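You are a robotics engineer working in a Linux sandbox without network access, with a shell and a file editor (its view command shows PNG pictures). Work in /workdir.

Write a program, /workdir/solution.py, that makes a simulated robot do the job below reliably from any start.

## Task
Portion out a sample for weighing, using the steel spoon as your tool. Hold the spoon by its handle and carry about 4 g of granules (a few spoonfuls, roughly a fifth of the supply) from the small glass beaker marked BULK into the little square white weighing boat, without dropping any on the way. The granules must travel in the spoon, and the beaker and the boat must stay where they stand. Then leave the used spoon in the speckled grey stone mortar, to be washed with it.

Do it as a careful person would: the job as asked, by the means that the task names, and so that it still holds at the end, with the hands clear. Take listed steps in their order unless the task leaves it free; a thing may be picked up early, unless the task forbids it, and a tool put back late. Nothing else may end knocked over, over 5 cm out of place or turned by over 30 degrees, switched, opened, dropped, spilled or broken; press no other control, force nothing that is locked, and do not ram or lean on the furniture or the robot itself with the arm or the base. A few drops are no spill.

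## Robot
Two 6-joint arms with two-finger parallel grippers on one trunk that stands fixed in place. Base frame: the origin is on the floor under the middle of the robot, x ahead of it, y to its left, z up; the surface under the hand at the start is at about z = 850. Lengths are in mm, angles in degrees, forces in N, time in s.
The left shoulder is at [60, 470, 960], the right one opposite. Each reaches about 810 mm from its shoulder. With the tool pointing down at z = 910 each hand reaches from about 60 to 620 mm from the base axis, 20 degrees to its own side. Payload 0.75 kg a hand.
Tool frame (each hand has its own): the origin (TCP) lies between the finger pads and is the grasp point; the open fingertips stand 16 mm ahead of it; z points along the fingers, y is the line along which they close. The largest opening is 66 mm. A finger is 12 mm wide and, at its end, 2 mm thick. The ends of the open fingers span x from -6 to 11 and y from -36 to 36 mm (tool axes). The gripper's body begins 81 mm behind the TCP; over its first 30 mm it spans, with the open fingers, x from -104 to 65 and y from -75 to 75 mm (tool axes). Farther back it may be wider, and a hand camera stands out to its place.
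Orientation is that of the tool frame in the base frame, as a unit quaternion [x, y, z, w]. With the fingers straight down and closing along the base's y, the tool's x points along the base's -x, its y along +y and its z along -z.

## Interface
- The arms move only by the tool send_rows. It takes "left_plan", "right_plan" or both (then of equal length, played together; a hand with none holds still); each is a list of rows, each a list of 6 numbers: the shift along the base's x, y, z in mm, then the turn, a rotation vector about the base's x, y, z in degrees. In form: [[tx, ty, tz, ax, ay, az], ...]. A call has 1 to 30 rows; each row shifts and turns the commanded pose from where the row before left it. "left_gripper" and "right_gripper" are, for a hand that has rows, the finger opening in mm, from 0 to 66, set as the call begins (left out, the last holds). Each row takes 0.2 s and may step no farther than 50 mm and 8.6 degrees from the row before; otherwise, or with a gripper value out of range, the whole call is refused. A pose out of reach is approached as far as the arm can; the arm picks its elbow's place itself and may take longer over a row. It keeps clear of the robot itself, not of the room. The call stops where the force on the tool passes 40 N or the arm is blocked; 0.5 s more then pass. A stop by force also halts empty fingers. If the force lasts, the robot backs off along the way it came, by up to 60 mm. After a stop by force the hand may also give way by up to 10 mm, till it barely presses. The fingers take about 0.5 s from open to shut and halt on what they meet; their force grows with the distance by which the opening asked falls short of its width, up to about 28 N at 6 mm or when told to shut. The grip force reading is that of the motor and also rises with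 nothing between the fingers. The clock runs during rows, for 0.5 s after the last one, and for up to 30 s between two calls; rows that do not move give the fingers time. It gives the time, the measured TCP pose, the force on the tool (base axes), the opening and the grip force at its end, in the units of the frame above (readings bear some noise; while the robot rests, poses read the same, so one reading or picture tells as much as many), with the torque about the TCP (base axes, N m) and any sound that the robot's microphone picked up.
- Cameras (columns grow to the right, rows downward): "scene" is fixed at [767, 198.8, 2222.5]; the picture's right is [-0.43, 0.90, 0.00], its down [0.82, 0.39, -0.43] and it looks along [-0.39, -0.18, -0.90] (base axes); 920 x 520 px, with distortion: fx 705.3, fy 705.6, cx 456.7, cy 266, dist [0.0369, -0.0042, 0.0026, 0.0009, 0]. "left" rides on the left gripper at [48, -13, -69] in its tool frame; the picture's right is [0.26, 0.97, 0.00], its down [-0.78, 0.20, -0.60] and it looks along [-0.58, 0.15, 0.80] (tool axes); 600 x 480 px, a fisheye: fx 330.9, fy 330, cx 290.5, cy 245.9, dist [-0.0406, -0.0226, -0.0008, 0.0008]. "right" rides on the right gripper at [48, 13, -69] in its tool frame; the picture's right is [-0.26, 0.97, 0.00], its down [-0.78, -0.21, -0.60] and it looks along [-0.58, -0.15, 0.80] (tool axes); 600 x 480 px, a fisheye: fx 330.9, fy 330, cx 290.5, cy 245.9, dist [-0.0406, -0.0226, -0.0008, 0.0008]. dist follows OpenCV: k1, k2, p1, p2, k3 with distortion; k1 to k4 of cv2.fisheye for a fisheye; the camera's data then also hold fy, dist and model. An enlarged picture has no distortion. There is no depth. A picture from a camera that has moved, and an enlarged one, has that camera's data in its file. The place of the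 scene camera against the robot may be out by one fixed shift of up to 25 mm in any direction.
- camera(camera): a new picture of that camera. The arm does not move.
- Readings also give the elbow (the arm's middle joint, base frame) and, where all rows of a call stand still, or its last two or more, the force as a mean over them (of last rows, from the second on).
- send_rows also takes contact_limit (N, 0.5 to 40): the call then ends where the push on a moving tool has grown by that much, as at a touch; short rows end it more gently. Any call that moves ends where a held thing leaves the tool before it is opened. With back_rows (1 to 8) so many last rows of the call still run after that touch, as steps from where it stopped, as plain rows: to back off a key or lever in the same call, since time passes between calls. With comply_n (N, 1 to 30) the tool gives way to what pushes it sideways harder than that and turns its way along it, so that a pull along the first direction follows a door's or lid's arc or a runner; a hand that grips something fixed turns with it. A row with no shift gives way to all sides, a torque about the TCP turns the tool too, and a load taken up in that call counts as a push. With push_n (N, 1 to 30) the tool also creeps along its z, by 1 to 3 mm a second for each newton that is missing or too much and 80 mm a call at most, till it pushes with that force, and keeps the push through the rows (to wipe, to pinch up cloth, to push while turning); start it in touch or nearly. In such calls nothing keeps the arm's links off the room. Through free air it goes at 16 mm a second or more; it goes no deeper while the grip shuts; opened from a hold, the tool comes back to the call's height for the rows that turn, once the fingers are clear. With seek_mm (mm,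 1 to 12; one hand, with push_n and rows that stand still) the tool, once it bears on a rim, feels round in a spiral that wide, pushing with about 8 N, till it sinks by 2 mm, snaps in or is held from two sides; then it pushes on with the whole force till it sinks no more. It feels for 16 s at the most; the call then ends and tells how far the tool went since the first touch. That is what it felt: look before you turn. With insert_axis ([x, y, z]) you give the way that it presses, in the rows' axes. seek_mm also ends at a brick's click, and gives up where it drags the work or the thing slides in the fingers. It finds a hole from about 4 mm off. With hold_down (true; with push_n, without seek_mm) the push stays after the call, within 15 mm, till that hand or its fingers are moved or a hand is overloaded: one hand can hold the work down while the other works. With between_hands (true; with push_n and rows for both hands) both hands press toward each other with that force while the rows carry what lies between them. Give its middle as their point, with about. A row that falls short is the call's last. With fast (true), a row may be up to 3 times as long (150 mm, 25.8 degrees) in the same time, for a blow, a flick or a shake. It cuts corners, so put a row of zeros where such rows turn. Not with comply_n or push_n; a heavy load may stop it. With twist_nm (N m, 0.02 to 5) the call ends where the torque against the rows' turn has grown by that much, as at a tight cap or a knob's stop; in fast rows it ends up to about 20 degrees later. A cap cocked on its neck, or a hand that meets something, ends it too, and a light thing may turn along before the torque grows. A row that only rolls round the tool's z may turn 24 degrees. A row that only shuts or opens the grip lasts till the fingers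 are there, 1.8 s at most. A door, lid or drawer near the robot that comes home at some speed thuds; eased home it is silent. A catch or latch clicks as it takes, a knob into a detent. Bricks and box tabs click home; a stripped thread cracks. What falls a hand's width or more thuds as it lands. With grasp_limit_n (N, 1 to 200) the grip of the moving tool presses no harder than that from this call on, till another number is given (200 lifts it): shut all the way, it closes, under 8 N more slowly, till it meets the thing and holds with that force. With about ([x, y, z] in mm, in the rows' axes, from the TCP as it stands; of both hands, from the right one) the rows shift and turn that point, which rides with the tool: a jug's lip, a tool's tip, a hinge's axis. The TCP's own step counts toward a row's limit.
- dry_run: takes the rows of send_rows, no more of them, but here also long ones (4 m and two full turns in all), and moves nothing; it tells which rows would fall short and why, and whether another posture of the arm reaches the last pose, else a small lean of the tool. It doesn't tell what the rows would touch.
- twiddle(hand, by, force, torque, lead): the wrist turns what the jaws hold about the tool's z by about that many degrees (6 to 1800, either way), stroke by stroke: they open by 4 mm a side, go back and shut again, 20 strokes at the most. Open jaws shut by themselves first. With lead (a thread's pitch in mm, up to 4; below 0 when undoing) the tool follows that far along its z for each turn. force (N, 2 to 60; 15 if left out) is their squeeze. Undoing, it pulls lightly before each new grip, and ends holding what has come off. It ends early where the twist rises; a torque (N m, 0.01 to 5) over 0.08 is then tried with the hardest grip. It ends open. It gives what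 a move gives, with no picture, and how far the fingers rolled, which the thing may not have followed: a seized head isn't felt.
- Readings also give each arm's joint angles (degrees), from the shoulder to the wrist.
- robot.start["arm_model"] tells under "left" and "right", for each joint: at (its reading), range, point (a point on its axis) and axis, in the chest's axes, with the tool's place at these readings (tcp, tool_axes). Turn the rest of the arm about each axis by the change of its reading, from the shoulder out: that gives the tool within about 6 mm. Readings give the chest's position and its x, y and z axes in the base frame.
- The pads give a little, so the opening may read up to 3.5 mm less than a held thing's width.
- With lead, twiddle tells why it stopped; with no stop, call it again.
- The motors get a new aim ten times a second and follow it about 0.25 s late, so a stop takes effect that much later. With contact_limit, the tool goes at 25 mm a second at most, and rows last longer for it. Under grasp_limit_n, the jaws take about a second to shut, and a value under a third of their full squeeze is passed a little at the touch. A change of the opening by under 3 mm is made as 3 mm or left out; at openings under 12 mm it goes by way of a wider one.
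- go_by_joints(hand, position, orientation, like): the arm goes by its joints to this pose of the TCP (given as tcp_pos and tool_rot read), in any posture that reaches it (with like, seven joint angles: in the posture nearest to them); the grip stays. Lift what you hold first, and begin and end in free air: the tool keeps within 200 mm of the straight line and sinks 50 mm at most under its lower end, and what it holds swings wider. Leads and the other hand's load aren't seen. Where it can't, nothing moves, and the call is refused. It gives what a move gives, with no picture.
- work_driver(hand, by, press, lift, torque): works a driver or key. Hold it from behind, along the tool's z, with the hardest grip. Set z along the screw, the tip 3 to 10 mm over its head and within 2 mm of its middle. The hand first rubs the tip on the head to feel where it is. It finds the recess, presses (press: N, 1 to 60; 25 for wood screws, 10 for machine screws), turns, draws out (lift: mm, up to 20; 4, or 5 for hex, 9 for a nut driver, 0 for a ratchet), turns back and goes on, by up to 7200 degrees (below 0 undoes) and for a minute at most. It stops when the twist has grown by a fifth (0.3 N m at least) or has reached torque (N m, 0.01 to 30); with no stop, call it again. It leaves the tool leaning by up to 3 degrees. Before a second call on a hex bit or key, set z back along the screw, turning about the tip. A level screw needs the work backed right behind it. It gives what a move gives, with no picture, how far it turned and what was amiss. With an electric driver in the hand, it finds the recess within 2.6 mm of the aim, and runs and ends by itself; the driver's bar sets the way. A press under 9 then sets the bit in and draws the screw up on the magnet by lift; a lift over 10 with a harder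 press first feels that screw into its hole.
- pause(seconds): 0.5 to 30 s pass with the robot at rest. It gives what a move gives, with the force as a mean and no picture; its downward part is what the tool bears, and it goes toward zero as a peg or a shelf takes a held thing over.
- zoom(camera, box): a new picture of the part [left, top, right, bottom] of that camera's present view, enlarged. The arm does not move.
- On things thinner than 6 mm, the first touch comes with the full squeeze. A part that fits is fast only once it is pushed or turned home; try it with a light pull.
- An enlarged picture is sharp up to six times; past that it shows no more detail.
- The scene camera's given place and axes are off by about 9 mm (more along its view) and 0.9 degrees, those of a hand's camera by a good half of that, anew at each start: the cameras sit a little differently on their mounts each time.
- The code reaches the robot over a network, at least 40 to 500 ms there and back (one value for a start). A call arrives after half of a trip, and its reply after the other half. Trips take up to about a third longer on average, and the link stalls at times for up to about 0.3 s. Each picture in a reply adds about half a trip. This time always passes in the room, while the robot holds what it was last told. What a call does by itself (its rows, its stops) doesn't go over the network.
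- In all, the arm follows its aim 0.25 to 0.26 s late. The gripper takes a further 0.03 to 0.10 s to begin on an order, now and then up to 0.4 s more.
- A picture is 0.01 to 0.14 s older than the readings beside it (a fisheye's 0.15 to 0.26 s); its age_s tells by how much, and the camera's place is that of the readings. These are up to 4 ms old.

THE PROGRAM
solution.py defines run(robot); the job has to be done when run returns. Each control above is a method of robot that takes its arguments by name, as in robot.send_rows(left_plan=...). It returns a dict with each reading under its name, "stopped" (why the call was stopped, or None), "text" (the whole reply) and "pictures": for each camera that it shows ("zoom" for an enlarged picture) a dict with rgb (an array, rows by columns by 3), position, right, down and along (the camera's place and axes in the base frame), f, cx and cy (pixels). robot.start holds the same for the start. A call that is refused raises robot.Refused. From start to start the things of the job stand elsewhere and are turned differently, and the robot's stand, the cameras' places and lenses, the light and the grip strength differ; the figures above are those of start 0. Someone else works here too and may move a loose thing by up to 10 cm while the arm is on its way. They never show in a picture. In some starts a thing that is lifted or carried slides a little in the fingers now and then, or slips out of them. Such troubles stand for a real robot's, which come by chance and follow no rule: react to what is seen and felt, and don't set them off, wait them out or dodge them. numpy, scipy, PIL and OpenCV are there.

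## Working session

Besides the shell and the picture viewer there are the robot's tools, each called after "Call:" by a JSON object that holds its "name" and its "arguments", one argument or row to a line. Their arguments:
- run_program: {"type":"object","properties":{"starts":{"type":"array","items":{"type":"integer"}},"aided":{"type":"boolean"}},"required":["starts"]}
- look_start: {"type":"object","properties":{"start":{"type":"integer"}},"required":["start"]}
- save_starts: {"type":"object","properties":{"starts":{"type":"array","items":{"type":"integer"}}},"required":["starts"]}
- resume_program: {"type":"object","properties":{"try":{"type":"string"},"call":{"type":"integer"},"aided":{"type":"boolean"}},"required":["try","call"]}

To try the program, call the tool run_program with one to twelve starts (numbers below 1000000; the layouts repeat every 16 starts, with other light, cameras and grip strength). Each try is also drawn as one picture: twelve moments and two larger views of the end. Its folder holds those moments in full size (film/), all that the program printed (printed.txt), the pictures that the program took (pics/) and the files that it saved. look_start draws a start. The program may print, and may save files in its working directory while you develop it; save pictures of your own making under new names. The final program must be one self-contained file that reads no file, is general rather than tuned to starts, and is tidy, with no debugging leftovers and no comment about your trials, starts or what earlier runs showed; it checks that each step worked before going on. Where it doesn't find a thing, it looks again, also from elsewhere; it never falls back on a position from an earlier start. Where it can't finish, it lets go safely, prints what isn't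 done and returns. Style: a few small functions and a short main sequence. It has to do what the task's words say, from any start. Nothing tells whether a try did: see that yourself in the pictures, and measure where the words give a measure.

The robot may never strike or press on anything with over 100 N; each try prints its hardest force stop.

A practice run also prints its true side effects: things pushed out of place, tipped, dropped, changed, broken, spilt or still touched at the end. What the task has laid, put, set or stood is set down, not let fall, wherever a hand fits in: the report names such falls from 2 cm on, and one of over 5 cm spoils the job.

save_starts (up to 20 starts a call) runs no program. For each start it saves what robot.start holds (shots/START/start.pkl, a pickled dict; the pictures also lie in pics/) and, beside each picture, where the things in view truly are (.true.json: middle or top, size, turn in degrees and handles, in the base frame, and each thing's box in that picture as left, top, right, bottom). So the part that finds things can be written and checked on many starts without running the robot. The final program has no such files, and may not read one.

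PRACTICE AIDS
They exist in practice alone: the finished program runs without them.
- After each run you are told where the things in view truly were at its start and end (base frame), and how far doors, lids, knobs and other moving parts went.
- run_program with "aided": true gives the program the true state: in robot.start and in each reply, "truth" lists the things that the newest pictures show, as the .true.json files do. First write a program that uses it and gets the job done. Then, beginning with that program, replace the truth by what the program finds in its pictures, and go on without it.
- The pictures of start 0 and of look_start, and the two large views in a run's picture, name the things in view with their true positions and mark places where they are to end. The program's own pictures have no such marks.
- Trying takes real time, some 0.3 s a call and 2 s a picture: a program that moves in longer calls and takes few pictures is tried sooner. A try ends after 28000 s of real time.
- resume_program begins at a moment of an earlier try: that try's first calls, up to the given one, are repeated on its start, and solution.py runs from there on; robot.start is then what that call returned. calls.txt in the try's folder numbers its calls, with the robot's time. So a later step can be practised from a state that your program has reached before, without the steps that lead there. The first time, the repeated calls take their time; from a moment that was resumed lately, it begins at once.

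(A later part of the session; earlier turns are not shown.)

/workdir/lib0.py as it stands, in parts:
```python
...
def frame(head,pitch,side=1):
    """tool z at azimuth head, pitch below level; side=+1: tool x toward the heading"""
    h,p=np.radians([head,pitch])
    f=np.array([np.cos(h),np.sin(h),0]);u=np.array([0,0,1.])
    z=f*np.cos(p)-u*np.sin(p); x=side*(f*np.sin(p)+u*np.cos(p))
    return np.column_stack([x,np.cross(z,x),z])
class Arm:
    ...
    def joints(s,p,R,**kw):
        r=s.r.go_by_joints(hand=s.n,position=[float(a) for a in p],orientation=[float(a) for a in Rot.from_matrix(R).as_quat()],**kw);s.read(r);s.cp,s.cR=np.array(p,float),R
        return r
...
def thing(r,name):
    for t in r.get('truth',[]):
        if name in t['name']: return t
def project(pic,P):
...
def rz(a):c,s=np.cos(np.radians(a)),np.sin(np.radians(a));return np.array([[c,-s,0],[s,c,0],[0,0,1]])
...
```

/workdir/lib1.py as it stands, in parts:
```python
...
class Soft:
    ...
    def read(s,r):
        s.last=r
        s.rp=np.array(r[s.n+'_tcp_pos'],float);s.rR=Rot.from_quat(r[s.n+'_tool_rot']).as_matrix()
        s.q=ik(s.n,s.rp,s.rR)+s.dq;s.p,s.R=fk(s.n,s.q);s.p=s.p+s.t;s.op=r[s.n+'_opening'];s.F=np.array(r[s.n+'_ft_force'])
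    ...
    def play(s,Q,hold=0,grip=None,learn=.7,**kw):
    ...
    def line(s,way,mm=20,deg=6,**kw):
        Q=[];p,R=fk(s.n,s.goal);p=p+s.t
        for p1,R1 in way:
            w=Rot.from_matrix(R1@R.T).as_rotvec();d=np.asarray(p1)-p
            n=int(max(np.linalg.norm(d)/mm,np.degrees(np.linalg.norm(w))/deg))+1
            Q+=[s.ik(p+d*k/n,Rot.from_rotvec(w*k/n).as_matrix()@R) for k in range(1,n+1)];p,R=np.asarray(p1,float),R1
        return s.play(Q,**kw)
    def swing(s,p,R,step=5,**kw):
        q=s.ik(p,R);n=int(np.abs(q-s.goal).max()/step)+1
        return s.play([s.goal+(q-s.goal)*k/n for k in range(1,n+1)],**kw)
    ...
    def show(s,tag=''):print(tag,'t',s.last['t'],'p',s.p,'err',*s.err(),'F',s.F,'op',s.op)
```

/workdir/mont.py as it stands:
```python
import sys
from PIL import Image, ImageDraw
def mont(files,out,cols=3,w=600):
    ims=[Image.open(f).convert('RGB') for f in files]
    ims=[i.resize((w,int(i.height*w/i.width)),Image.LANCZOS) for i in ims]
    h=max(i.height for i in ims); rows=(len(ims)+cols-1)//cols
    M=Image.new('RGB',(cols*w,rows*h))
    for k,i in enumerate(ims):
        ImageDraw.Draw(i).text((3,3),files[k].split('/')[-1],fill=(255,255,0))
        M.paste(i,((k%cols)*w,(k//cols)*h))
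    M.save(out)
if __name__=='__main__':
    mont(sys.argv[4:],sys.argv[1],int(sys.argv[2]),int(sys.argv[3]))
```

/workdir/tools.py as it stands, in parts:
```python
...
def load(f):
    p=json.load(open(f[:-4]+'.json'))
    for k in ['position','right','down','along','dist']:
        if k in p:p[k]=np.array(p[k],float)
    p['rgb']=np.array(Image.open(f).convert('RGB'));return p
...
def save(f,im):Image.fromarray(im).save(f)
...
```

View /workdir/v/a.png

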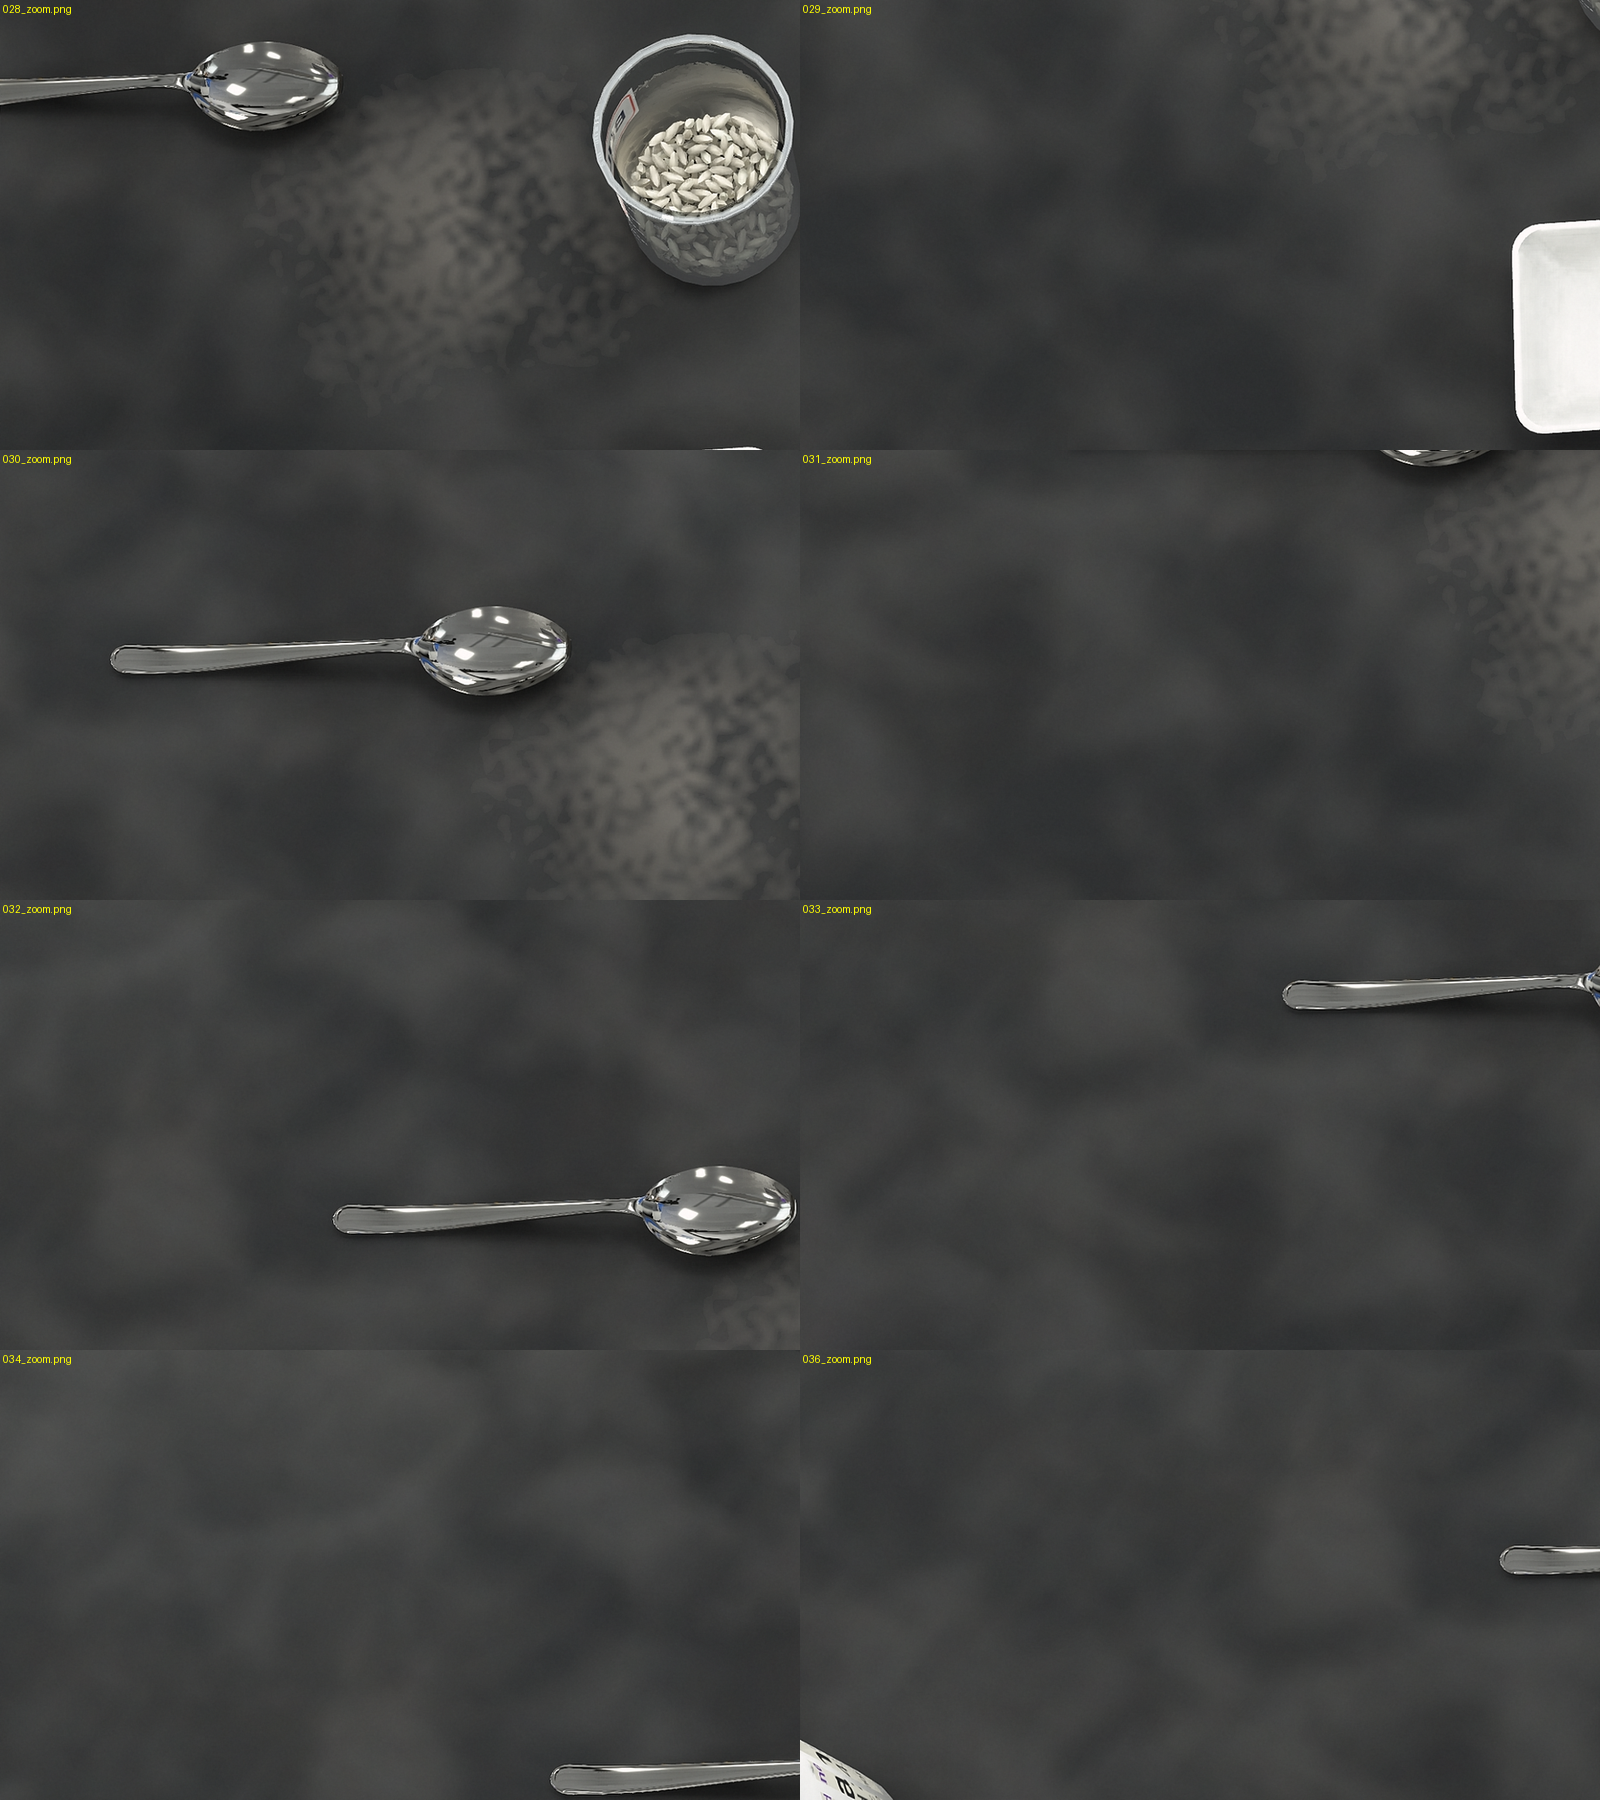

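```bash
cd /workdir && d=$(ls -d runs/*|tail -1); cut -c1-260 $d/calls.txt | head -30; cat $d/printed.txt | head -5; cut -c1-200 runs/013_start10/calls.txt | head -12
```

```text
1 1.0 s go_by_joints
2 6.3 s send_rows
3 7.6 s send_rows
4 9.2 s send_rows
5 10.4 s send_rows
6 10.9 s camera
7 13.3 s send_rows
8 15.2 s send_rows
9 20.3 s send_rows
10 27.5 s send_rows
11 34.6 s send_rows
12 41.8 s send_rows
13 49.0 s send_rows
14 53.8 s send_rows
15 55.9 s send_rows
16 57.6 s send_rows
17 62.5 s send_rows
18 63.0 s camera
19 63.9 s zoom
20 64.7 s zoom
21 65.5 s zoom
22 66.3 s zoom
23 67.1 s zoom
24 67.9 s zoom
25 68.7 s zoom
26 69.5 s zoom
 t 13.3 p [ 295.5 -132.2  943.9] err [-24.5 -38.2  43.9] [-0.  -0.3 -0.6] F [-4.1 -7.4  2.8] op 46.0
 t 20.3 p [ 367.6 -178.6  959.4] err [-14.7 -41.   48.2] [ 3.4 -0.3 -1.1] F [-8.2 -1.1  4.3] op 46.0
STOP stopped in row 6 (right hand): the arm was blocked (hand on something outside); the commanded pose is now the measured one
 t 55.9 p [ 368.8 -403.   972.5] err [-22.3 -60.8  47.9] [10.1 -0.6 -8.4] F [-2.4  0.8  0.2] op 46.0
STOP stopped in row 4 (right hand): the force on the tool passed its limit at 40 N (the readings are from after the stop); the commanded pose is now the measured one
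1 1.1 s go_by_joints
2 4.8 s send_rows
3 6.9 s send_rows
4 8.1 s send_rows
5 10.3 s send_rows
6 11.9 s send_rows
7 14.2 s send_rows
8 16.5 s send_rows
9 17.7 s send_rows
10 18.9 s send_rows
11 20.4 s send_rows
12 21.7 s send_rows
```

View /workdir/runs/015_start10/film.png

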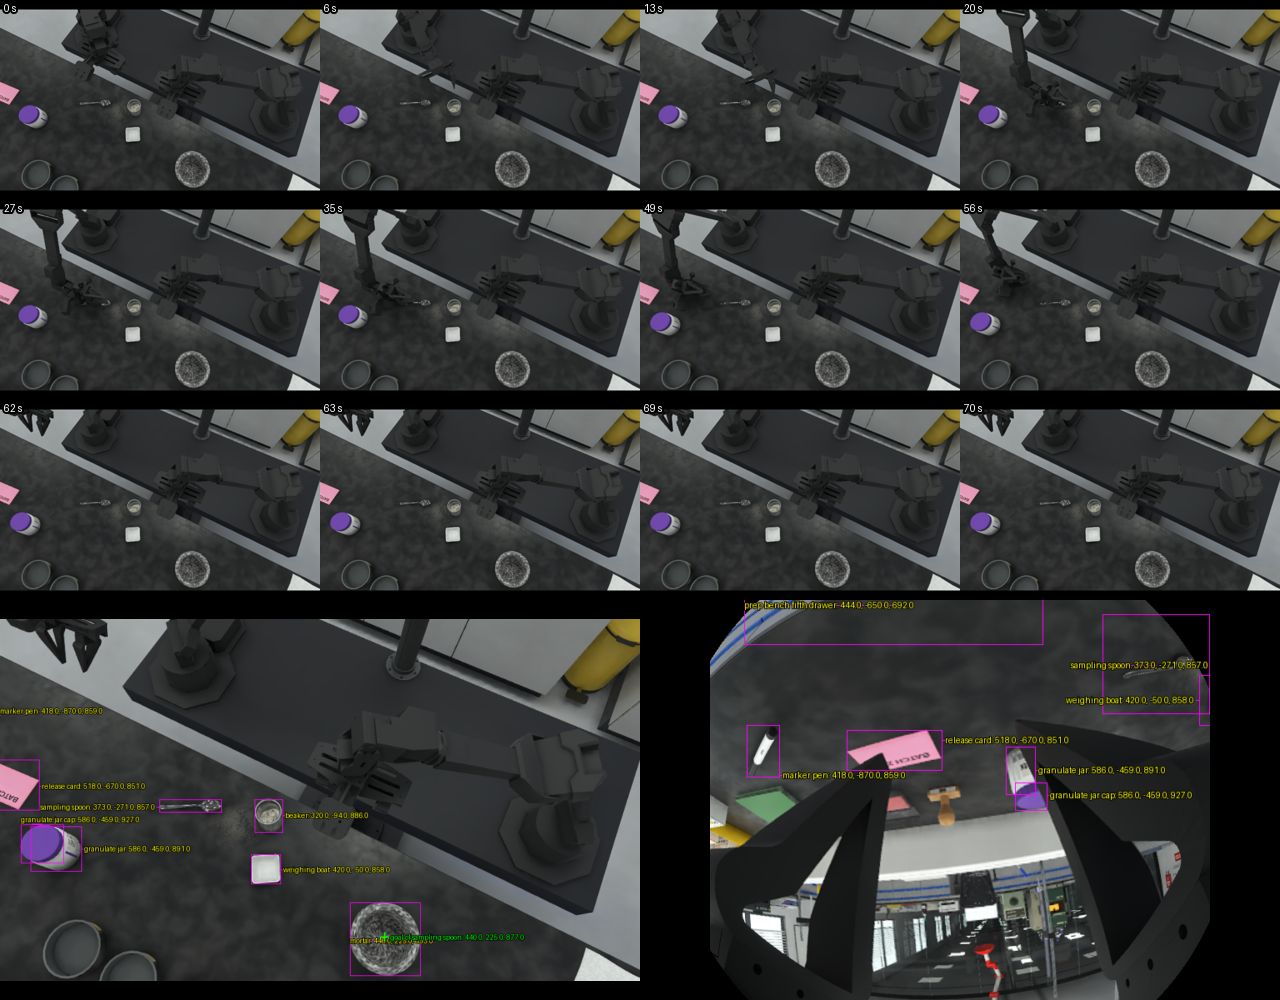

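```bash
cd /workdir && cat > exp6.py <<'E'
def run(robot):
    L=Arm(robot,'left');L.joints([300,560,1130],frame(20,90,-1))
    R=Soft(robot,'right',[1.4,.28,0,-4.92,-.42,.25],[-3.9,5.6,.7])
    b=np.array(thing(robot.start,'beaker')['centre'])
    G=frame(55,55,-1)
    for k in range(3):
        g=np.r_[b[:2],905]
        print(R.swing(g-G[:,2]*70,G)['text'][:300]);R.line([(g-G[:,2]*70,G)]);R.show()
        print(R.line([(g,G)],mm=10)['text'][:300]);R.line([(g,G)]);R.show()
        b2=np.array(thing(robot.camera(camera='right'),'beaker')['centre'])
        if np.linalg.norm(b2-b)<5:break
        R.line([(g-G[:,2]*70,G)]);b=b2
    R.play([R.goal],grip=46,hold=4);R.show()
    assert R.op>47
    R.line([(g+[0,0,60],G)])
    mouth=G.T@np.array([0,0,17.])
    ax=rz(55)[:,0]
    def pose(m,a):
        T=Rot.from_rotvec(ax*np.radians(a)).as_matrix()@G
        return np.array(m)-T@mouth,T
    R.line([pose([440,-130,950],0),pose([440,-130,940],75)]);R.show()
    way=[]
    for k,a in enumerate(np.linspace(75,115,46)):
        way.append(pose([440+50*np.sin(k*.7),-130-k*2.5,935],a))
    R.line(way,mm=12);R.line([pose([440,-250,935],135)],hold=5);R.show()
    R.line([pose([400,-300,1050],135)]);R.swing([250,-560,1100],frame(0,60,-1))
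    pic=robot.camera(camera='scene')['pictures']['scene']
    u,v=project(pic,[450,-200,850]);robot.zoom(camera='scene',box=[int(u-154),int(v-86),int(u+154),int(v+86)])
E
cat lib0.py lib1.py exp6.py > solution.py
```

```text
(no output)
```

Call:
{"name": "run_program", "arguments": {
  "starts": [10],
  "aided": true
}}

```text
start 10: the program ran to its end; ended at 65 s after 19 calls; force stops 1, the hardest at 40 N; side effects: spilled 24 ml or g; bulk beaker was pushed out of place; bulk beaker is still touched; something was spilt; picture: runs/016_start10/film.png
truly, at the start (base frame, mm): sampling spoon middle [373.0, -271.0, 857.0], turned 117.0 degrees; beaker middle [320.0, -94.0, 886.0], turned 47.0 degrees; weighing boat middle [420.0, -50.0, 858.0], turned -59.0 degrees; mortar middle [440.0, 225.0, 895.0], turned -55.0 degrees; granulate jar cap middle [548.0, -450.0, 927.0], turned -96.0 degrees; granulate jar middle [548.0, -450.0, 891.0], turned -96.0 degrees
truly, at the end (base frame, mm): sampling spoon middle [370.0, -272.0, 857.0], turned 115.0 degrees; beaker middle [247.0, -563.0, 1086.0], turned -8.0 degrees; weighing boat middle [420.0, -50.0, 858.0], turned -59.0 degrees; mortar middle [440.0, 225.0, 895.0], turned -55.0 degrees; bench towel middle [371.0, 748.0, 851.0], its own corners [[250.0, 899.0, 852.0], [258.0, 601.0, 852.0], [482.0, 602.0, 851.0], [473.0, 899.0, 851.0]], 100% lying open; granulate jar cap middle [548.0, -455.0, 927.0], turned -96.0 degrees; release card middle [518.0, -670.0, 851.0], turned -86.0 degrees; granulate jar middle [548.0, -455.0, 891.0], turned -96.0 degrees; blister pouch middle [578.0, 680.0, 854.0], turned -91.0 degrees; marker pen middle [418.0, -870.0, 859.0], turned -60.0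 degrees; blister pouch middle [578.0, 790.0, 854.0], turned -86.0 degrees
t: 8.2
left_tcp_pos: [302.7, 560.7, 1123.8]
left_tool_rot: [-0.173, 0.985, -0.002, -0.015]
left_ft_force: [8.5, 2.6, 4.4]
left_wrist_torque: [-0.04, 0.24, 0.07]
left_opening: 65.9
left_gripper_force: 0.2
left_joint angles: [-20.4, -16.6, 0.0, 95.3, -0.1, 103.1, -0.6]
left_elbow: [33.1, 460.0, 1264.1
 t 9.6 p [ 296.4 -126.3  960.7] err [-0.6  0.5 -1.6] [ 0.2 -0.   0.5] F [-6.6 -6.6  1. ] op 65.9
t: 12.3
left_tcp_pos: [302.4, 560.7, 1123.9]
left_tool_rot: [-0.173, 0.985, -0.002, -0.015]
left_ft_force: [7.7, 2.1, 3.6]
left_wrist_torque: [-0.01, 0.16, 0.05]
left_opening: 65.9
left_gripper_force: 0.0
left_joint angles: [-20.5, -16.7, 0.0, 95.4, -0.1, 103.1, -0.6]
left_elbow: [33.1, 460.0, 1264.
 t 13.6 p [321.5 -93.3 904.1] err [ 1.5  0.7 -0.9] [ 0.  -0.2  0.3] F [ 9.7  9.9 -2.5] op 65.9
 t 16.6 p [318.9 -93.8 904.5] err [-1.1  0.2 -0.5] [0.1 0.2 0.2] F [ 7.  11.9  0.4] op 51.9
 t 23.7 p [ 423.6 -121.8  932.9] err [-3.  -1.2 -2.7] [-1.4 -0.1  0.8] F [-14.5  -3.9   2.6] op 51.9
STOP stopped in row 16 (right hand): the force on the tool passed its limit at 40 N (the readings are from after the stop); the commanded pose is now the measured one
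STOP stopped in row 16 (right hand): the arm was blocked (hand on something outside); the commanded pose is now the measured one
 t 53.2 p [ 421.1 -227.2  976.9] err [  -5.4 -106.6   41.3] [31.5 40.1  2.6] F [-7.6 -1.   1.2] op 51.5
```

```bash
cd /workdir && d=$(ls -d runs/*|tail -1); python3 mont.py v/a.png 1 1400 $(ls $d/pics/*zoom*.png | head -8) $(ls $d/pics/*scene.png | tail -1)
```

```text
(no output)
```

View /workdir/v/a.png

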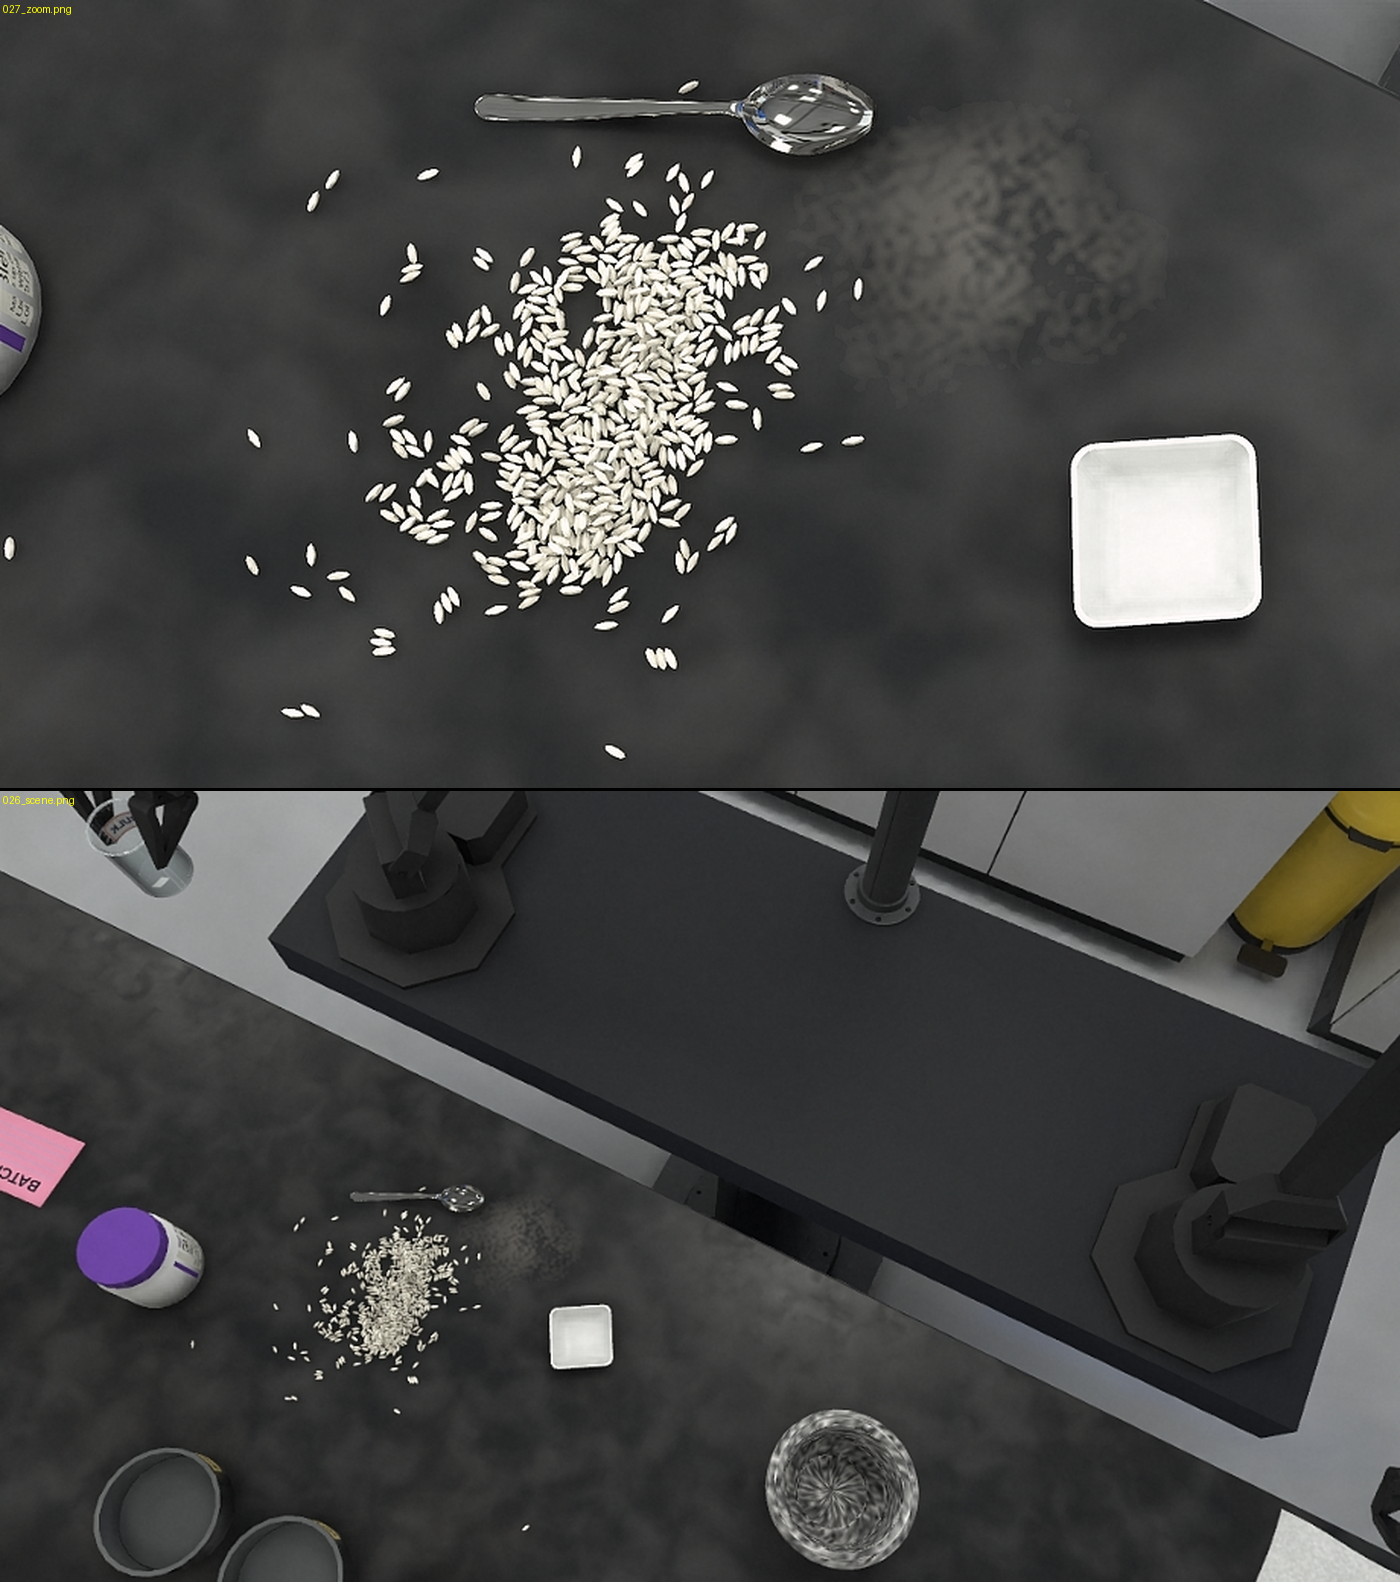

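```bash
cd /workdir && python3 - <<'E'
s=open('exp6.py').read()
a=s.index("    R.line([pose([440,-130,950]");
s=s[:a]+'''    R.line([pose([440,-130,990],0),pose([440,-130,975],75)]);R.show()
    way=[]
    for k,a in enumerate(np.linspace(78,112,60)):
        way.append(pose([470+70*np.sin(k*1.1),-230+110*np.cos(k*.31),975],a))
    R.line(way,mm=35);R.line([pose([400,-330,985],130)],hold=5);R.show()
    R.line([pose([400,-300,1050],130)]);R.swing([250,-560,1100],frame(0,60,-1))
    pic=robot.camera(camera='scene')['pictures']['scene']
    for x in (330,450,570):
      for y in (-350,-130,90):
        u,v=project(pic,[x,y,850]);u=np.clip(u,115,805);v=np.clip(v,65,455);robot.zoom(camera='scene',box=[int(u-115),int(v-65),int(u+115),int(v+65)])
'''
s=s.replace("print(R.swing(g-G[:,2]*70,G)['text'][:300])","R.swing(g-G[:,2]*70,G)").replace("print(R.line([(g,G)],mm=10)['text'][:300])","R.line([(g,G)],mm=10)")
open('exp6.py','w').write(s)
E
cat lib0.py lib1.py exp6.py > solution.py
```

```text
(no output)
```

Call:
{"name": "run_program", "arguments": {
  "starts": [10],
  "aided": true
}}

```text
start 10: the program ran to its end; ended at 75 s after 28 calls; force stops 0; side effects: spilled 24 ml or g; blend jar was pushed out of place; bulk beaker was pushed out of place; bulk beaker is still touched; something was spilt; picture: runs/017_start10/film.png
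truly, at the start (base frame, mm): sampling spoon middle [373.0, -271.0, 857.0], turned 117.0 degrees; beaker middle [320.0, -94.0, 886.0], turned 47.0 degrees; weighing boat middle [420.0, -50.0, 858.0], turned -59.0 degrees; mortar middle [440.0, 225.0, 895.0], turned -55.0 degrees; granulate jar cap middle [548.0, -450.0, 927.0], turned -96.0 degrees; granulate jar middle [548.0, -450.0, 891.0], turned -96.0 degrees
truly, at the end (base frame, mm): sampling spoon middle [373.0, -271.0, 857.0], turned 117.0 degrees; beaker middle [247.0, -560.0, 1084.0], turned -8.0 degrees; weighing boat middle [420.0, -50.0, 858.0], turned -59.0 degrees; mortar middle [440.0, 225.0, 895.0], turned -55.0 degrees; bench towel middle [371.0, 748.0, 851.0], its own corners [[250.0, 899.0, 852.0], [258.0, 601.0, 852.0], [482.0, 602.0, 851.0], [473.0, 899.0, 851.0]], 100% lying open; release card middle [518.0, -670.0, 851.0], turned -86.0 degrees; blister pouch middle [578.0, 680.0, 854.0], turned -91.0 degrees; marker pen middle [418.0, -870.0, 859.0], turned -60.0 degrees; granulate jar cap middle [633.0, -460.0, 927.0], turned -68.0 degrees; blister pouch middle [578.0, 790.0, 854.0], turned -86.0 degrees
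 t 9.6 p [ 296.4 -126.3  960.7] err [-0.6  0.5 -1.6] [ 0.2 -0.   0.5] F [-6.6 -6.6  1. ] op 65.9
 t 13.6 p [321.5 -93.3 904.1] err [ 1.5  0.7 -0.9] [ 0.  -0.2  0.3] F [ 9.7  9.9 -2.5] op 65.9
 t 16.6 p [318.9 -93.8 904.5] err [-1.1  0.2 -0.5] [0.1 0.2 0.2] F [ 7.  11.9  0.4] op 51.9
 t 23.7 p [ 424.1 -121.9  967.3] err [-2.4 -1.3 -3.3] [-1.4 -0.1  0.8] F [-14.8  -4.    1.4] op 51.9
 t 59.4 p [ 387.5 -321.6  995.7] err [-1.8  0.9 -0.2] [-0.8  0.6  0.8] F [ 8.8  0.  -9.8] op 51.5
```

```bash
cd /workdir && cat > t4.py <<'E'
exec(open('tools.py').read())
import sys
d=sorted(glob.glob('runs/*'))[-1]
pics=[load(f) for f in sorted(glob.glob(d+'/pics/*zoom.png'))]
s=4;X,Y=np.meshgrid(np.arange(-500,200,1/s),np.arange(230,700,1/s));P=np.stack([Y,X,0*X+852],-1)
out=np.zeros(X.shape+(3,),np.uint8);best=np.full(X.shape,-1e9)
for p in pics:
    uv=project(p,P).astype(np.float32);H,W=p['rgb'].shape[:2]
    m=np.minimum(np.minimum(uv[...,0],W-uv[...,0]),np.minimum(uv[...,1],H-uv[...,1]));k=(m>best)&(m>0)
    out[k]=cv2.remap(p['rgb'],uv[...,0],uv[...,1],cv2.INTER_CUBIC)[k];best[k]=m[k]
save('v/pour.png',out);save('v/a.png',cv2.resize(out,None,fx=.55,fy=.55,interpolation=cv2.INTER_AREA))
E
python3 t4.py
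```

```text
(no output)
```

View /workdir/v/a.png

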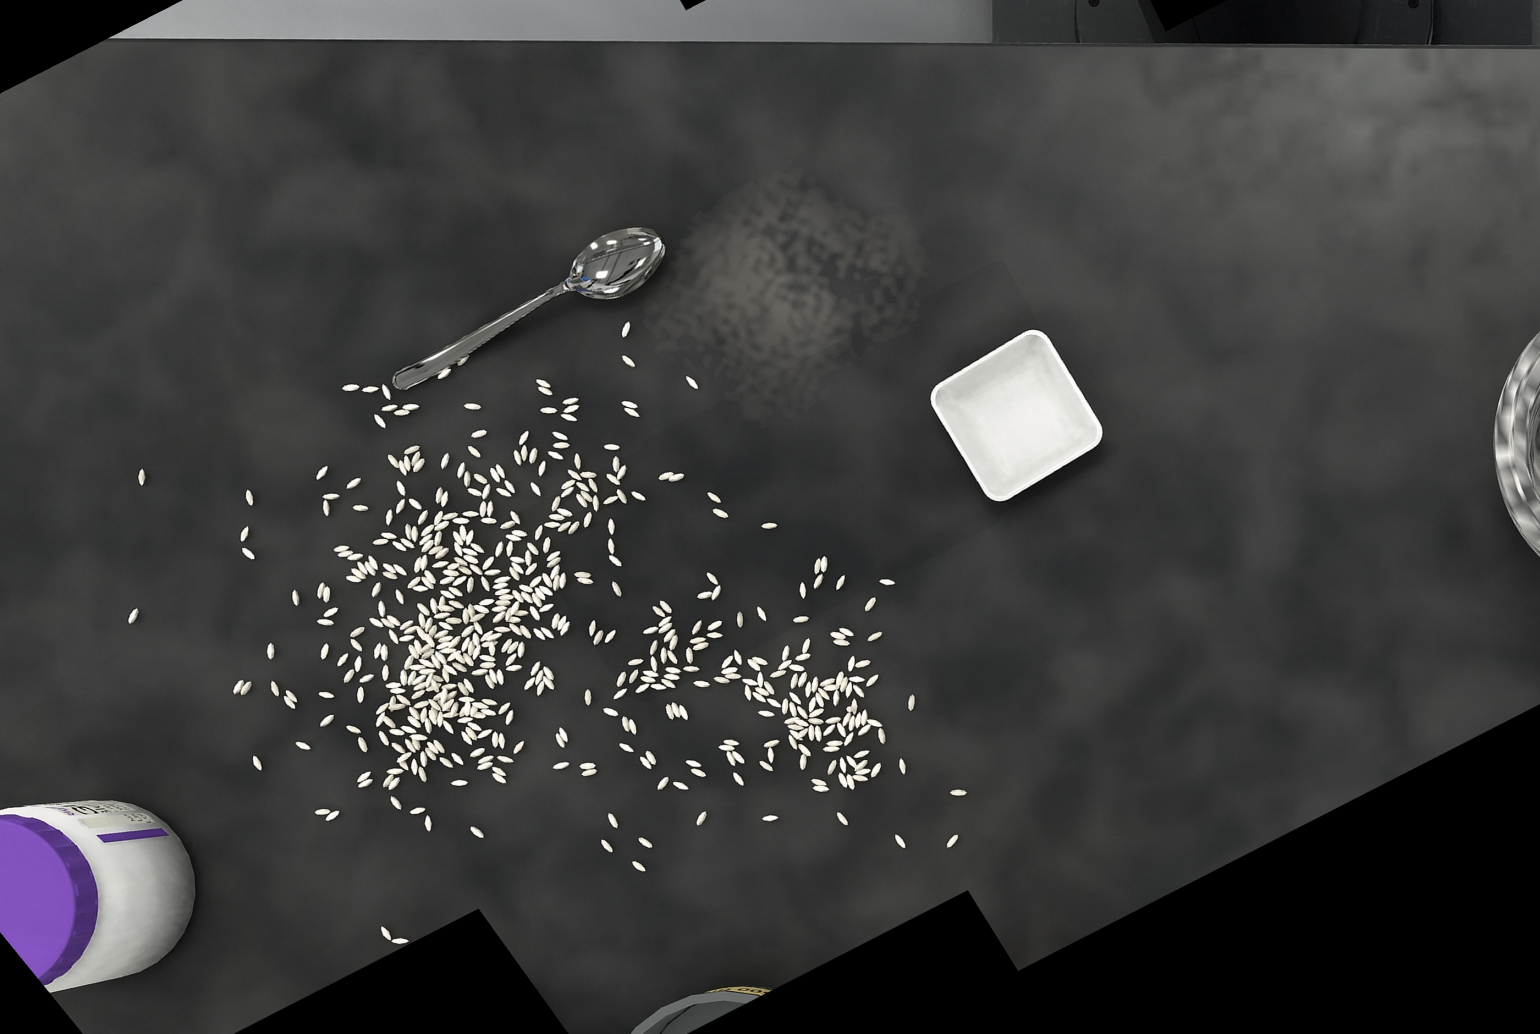

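```bash
cd /workdir && python3 - <<'E'
import cv2,numpy as np
im=cv2.imread('v/pour.png');g=im.mean(2)
for th in (110,130,150):
    m=(g>th).astype(np.uint8);m[:int(372/.55)]=0;m[:int(510/.55),int(900/.55):]=0;m[int(780/.55):,:int(220/.55)]=0;m[int(960/.55):]=0;m[:,int(1400/.55):]=0
    n,l,st,c=cv2.connectedComponentsWithStats(m);a=st[1:,4]/16
    one=np.median(a[(a>9)&(a<21)]);d=[sorted(cv2.minAreaRect(np.argwhere(l[s[1]:s[1]+s[3],s[0]:s[0]+s[2]]==i+1).astype(np.float32))[1]) for i,s in enumerate(st[1:]) if 9<a[i]<21]
    print(th,one,a.sum()/one,np.median(d,0)/4+.25,np.std(d,0)/4)
E
```

```text
110 15.375 575.2845528455284 [3.        7.4978447] [0.1724109  0.24263732]
130 14.6875 574.736170212766 [2.92853045 7.40541697] [0.16837569 0.2421981 ]
150 14.0 574.0580357142857 [2.79558516 7.29361391] [0.16150333 0.25296944]
```

Call:
{"name": "save_starts", "arguments": {
  "starts": [16,17,18,19,20,21,22,23,24,25,26,27,28,29,30,31]
}}

```text
shots/16: start.pkl, pics/000_scene.true.json, pics/000_right.true.json, pics/000_left.true.json
shots/17: start.pkl, pics/000_scene.true.json, pics/000_right.true.json, pics/000_left.true.json
shots/18: start.pkl, pics/000_scene.true.json, pics/000_right.true.json, pics/000_left.true.json
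shots/19: start.pkl, pics/000_scene.true.json, pics/000_right.true.json, pics/000_left.true.json
shots/20: start.pkl, pics/000_scene.true.json, pics/000_right.true.json, pics/000_left.true.json
shots/21: start.pkl, pics/000_scene.true.json, pics/000_right.true.json, pics/000_left.true.json
shots/22: start.pkl, pics/000_scene.true.json, pics/000_right.true.json, pics/000_left.true.json
shots/23: start.pkl, pics/000_scene.true.json, pics/000_right.true.json, pics/000_left.true.json
shots/24: start.pkl, pics/000_scene.true.json, pics/000_right.true.json, pics/000_left.true.json
shots/25: start.pkl, pics/000_scene.true.json, pics/000_right.true.json, pics/000_left.true.json
shots/26: start.pkl, pics/000_scene.true.json, pics/000_right.true.json, pics/000_left.true.json
shots/27: start.pkl, pics/000_scene.true.json, pics/000_right.true.json, pics/000_left.true.json
shots/28: start.pkl, pics/000_scene.true.json, pics/000_right.true.json, pics/000_left.true.json
shots/29: start.pkl, pics/000_scene.true.json, pics/000_right.true.json, pics/000_left.true.json
shots/30: start.pkl, pics/000_scene.true.json, pics/000_right.true.json, pics/000_left.true.json
shots/31: start.pkl, pics/000_scene.true.json, pics/000_right.true.json, pics/000_left.true.json
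```

```bash
cd /workdir && cat > t5.py <<'E'
exec(open('tools.py').read())
for s in range(32):
    st=pickle.load(open(f'shots/{s}/start.pkl','rb'));p=st['pictures']['scene']
    T=json.load(open(glob.glob(f'shots/{s}/pics/*scene.true.json')[0]))['things']
    g=lambda n:next((t for t in T if n in t['name']),None)
    r=lambda n:(lambda t:'%d,%d r%d'%(*t['centre'][:2],np.hypot(t['centre'][0]-60,t['centre'][1]+470)) if t else '-')(g(n))
    print(s,np.round(p['position']),round(p['f']),'|sp',r('spoon'),g('spoon') and g('spoon')['yaw'],'|bk',r('beaker'),'|bo',r('boat'),'|mo',r('mortar'),'|jar',r('jar'),'|L',np.round(st['left_tcp_pos'][:2]),'R',np.round(st['right_tcp_pos'][:2]))
E
python3 t5.py | tr -s ' '
```

```text
0 [ 767. 199. 2222.] 705 |sp 358,-390 r308 176.0 |bk 429,-215 r448 |bo 374,-35 r536 |mo 368,181 r720 |jar 548,-500 r488 |L [397. 471.] R [ 313. -278.]
1 [ 518. -86. 1809.] 587 |sp 345,-227 r374 -76.0 |bk 406,-67 r531 |bo 291,24 r545 |mo 310,231 r744 |jar - |L [269. 110.] R [ 269. -109.]
2 [ 432. 118. 1884.] 705 |sp 407,-250 r410 -123.0 |bk 244,-156 r363 |bo 387,-2 r570 |mo 267,246 r745 |jar 498,-450 r438 |L [282. 70.] R [ 301. -188.]
3 [ 542. -90. 1815.] 705 |sp 282,-270 r298 113.0 |bk 294,-87 r448 |bo 404,27 r604 |mo 413,256 r807 |jar 548,-350 r502 |L [270. 107.] R [ 264. -120.]
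4 [ 364. 14. 1880.] 705 |sp 353,-270 r354 -111.0 |bk 398,-120 r486 |bo 431,67 r652 |mo 353,249 r776 |jar 548,-350 r502 |L [264. 122.] R [ 258. -132.]
5 [ 356. 116. 1988.] 662 |sp 394,-388 r343 -53.0 |bk 455,-244 r455 |bo 342,-161 r418 |mo 428,158 r727 |jar 548,-500 r488 |L [397. 471.] R [ 289. -303.]
6 [ 456. 98. 1748.] 705 |sp 323,-188 r385 -88.0 |bk 430,-141 r495 |bo 341,-57 r499 |mo 375,126 r674 |jar 548,-450 r488 |L [284. 62.] R [ 305. -179.]
7 [ 24. 2. 1932.] 705 |sp 278,-333 r257 -6.0 |bk 393,-137 r470 |bo 242,-46 r461 |mo 261,124 r627 |jar 498,-400 r443 |L [397. 470.] R [ 331. -334.]
8 [ 9. 152. 1799.] 659 |sp 341,-200 r389 107.0 |bk 447,-77 r551 |bo 321,52 r583 |mo 323,266 r781 |jar - |L [311. 169.] R [ 272. -101.]
9 [ 483. -114. 1925.] 502 |sp 476,-339 r436 146.0 |bk 440,-68 r553 |bo 284,-41 r483 |mo 325,215 r734 |jar 548,-450 r488 |L [279. 79.] R [ 284. -212.]
10 [ 542. 152. 1823.] 649 |sp 373,-271 r370 117.0 |bk 320,-94 r457 |bo 420,-50 r553 |mo 440,225 r792 |jar 548,-450 r488 |L [281. 73.] R [ 293. -199.]
11 [ 551. -197. 2283.] 705 |sp 365,-379 r318 -18.0 |bk 358,-254 r368 |bo 333,-99 r460 |mo 464,145 r735 |jar 598,-500 r538 |L [301. 470.] R [ 311. -281.]
12 [ 310. 208. 1959.] 705 |sp 381,-347 r343 167.0 |bk 331,-251 r348 |bo 379,-38 r537 |mo 410,92 r662 |jar 548,-500 r488 |L [301. 470.] R [ 278. -313.]
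13 [ 415. -316. 2256.] 659 |sp 314,-372 r272 -4.0 |bk 385,-235 r401 |bo 348,-4 r547 |mo 320,231 r747 |jar - |L [300. 470.] R [ 293. -200.]
14 [ -95. -123. 1826.] 705 |sp 391,-313 r366 135.0 |bk 251,-85 r429 |bo 361,-31 r532 |mo 275,129 r636 |jar 498,-450 r438 |L [284. 60.] R [ 305. -180.]
15 [ 308. 55. 1826.] 603 |sp 351,-250 r364 -100.0 |bk 365,-127 r458 |bo 481,36 r658 |mo 374,175 r717 |jar 598,-450 r538 |L [273. 96.] R [ 294. -199.]
16 [ 575. 242. 1907.] 705 |sp 358,-390 r308 176.0 |bk 429,-215 r448 |bo 374,-35 r536 |mo 368,181 r720 |jar 548,-500 r488 |L [397. 471.] R [ 288. -208.]
17 [ 503. -149. 1804.] 516 |sp 345,-227 r374 -76.0 |bk 406,-67 r531 |bo 291,24 r545 |mo 310,231 r744 |jar 548,-400 r492 |L [275. 95.] R [ 308. -174.]
18 [ 530. -10. 1861.] 665 |sp 407,-250 r410 -123.0 |bk 244,-156 r363 |bo 387,-2 r570 |mo 267,246 r745 |jar 498,-450 r438 |L [280. 76.] R [ 288. -207.]
19 [ 347. -11. 1867.] 705 |sp 282,-270 r298 113.0 |bk 294,-87 r448 |bo 404,27 r604 |mo 413,256 r807 |jar 548,-350 r502 |L [272. 100.] R [ 267. -112.]
20 [ 379. 316. 2186.] 705 |sp 353,-270 r354 -110.0 |bk 398,-120 r486 |bo 431,67 r652 |mo 353,249 r776 |jar 548,-350 r502 |L [280. 77.] R [ 300. -188.]
21 [ 209. 38. 1989.] 619 |sp 394,-388 r343 -53.0 |bk 455,-244 r455 |bo 342,-161 r418 |mo 428,158 r727 |jar 548,-500 r488 |L [397. 471.] R [ 376. -423.]
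22 [ 437. 99. 1753.] 705 |sp 323,-188 r385 -88.0 |bk 430,-141 r495 |bo 341,-57 r499 |mo 375,126 r674 |jar 548,-450 r488 |L [287. 46.] R [ 277. -222.]
23 [-144. -260. 2208.] 705 |sp 278,-333 r257 -6.0 |bk 393,-137 r470 |bo 242,-46 r461 |mo 261,124 r627 |jar 498,-400 r443 |L [300. 470.] R [ 303. -288.]
24 [ -3. 168. 1792.] 659 |sp 341,-200 r389 107.0 |bk 447,-77 r551 |bo 321,52 r583 |mo 323,266 r781 |jar - |L [303. 184.] R [ 262. -124.]
25 [ 587. 34. 1894.] 705 |sp 476,-339 r436 146.0 |bk 440,-68 r553 |bo 284,-41 r483 |mo 325,215 r734 |jar 548,-450 r488 |L [283. 63.] R [ 300. -189.]
26 [ 581. 16. 1827.] 705 |sp 373,-271 r370 117.0 |bk 320,-94 r457 |bo 420,-50 r553 |mo 440,225 r792 |jar - |L [278. 85.] R [ 261. -125.]
27 [ 462. 179. 1951.] 705 |sp 365,-379 r318 -18.0 |bk 358,-254 r368 |bo 333,-99 r460 |mo 464,145 r735 |jar 598,-500 r538 |L [301. 470.] R [ 307. -285.]
28 [ -26. 161. 1910.] 705 |sp 381,-347 r343 167.0 |bk 331,-251 r348 |bo 379,-38 r537 |mo 410,92 r662 |jar 548,-500 r488 |L [397. 469.] R [ 344. -299.]
29 [ 558. 190. 1902.] 705 |sp 314,-372 r272 -3.0 |bk 385,-235 r401 |bo 348,-4 r547 |mo 320,231 r747 |jar 548,-500 r488 |L [397. 470.] R [ 317. -274.]
30 [ 310. -184. 1960.] 522 |sp 391,-313 r366 135.0 |bk 251,-85 r429 |bo 361,-31 r532 |mo 275,129 r636 |jar 498,-450 r438 |L [397. 469.] R [ 279. -219.]
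31 [ 433. -74. 1820.] 665 |sp 351,-250 r364 -100.0 |bk 365,-127 r458 |bo 481,36 r658 |mo 374,175 r717 |jar 598,-450 r538 |L [284. 57.] R [ 309. -174.]
```

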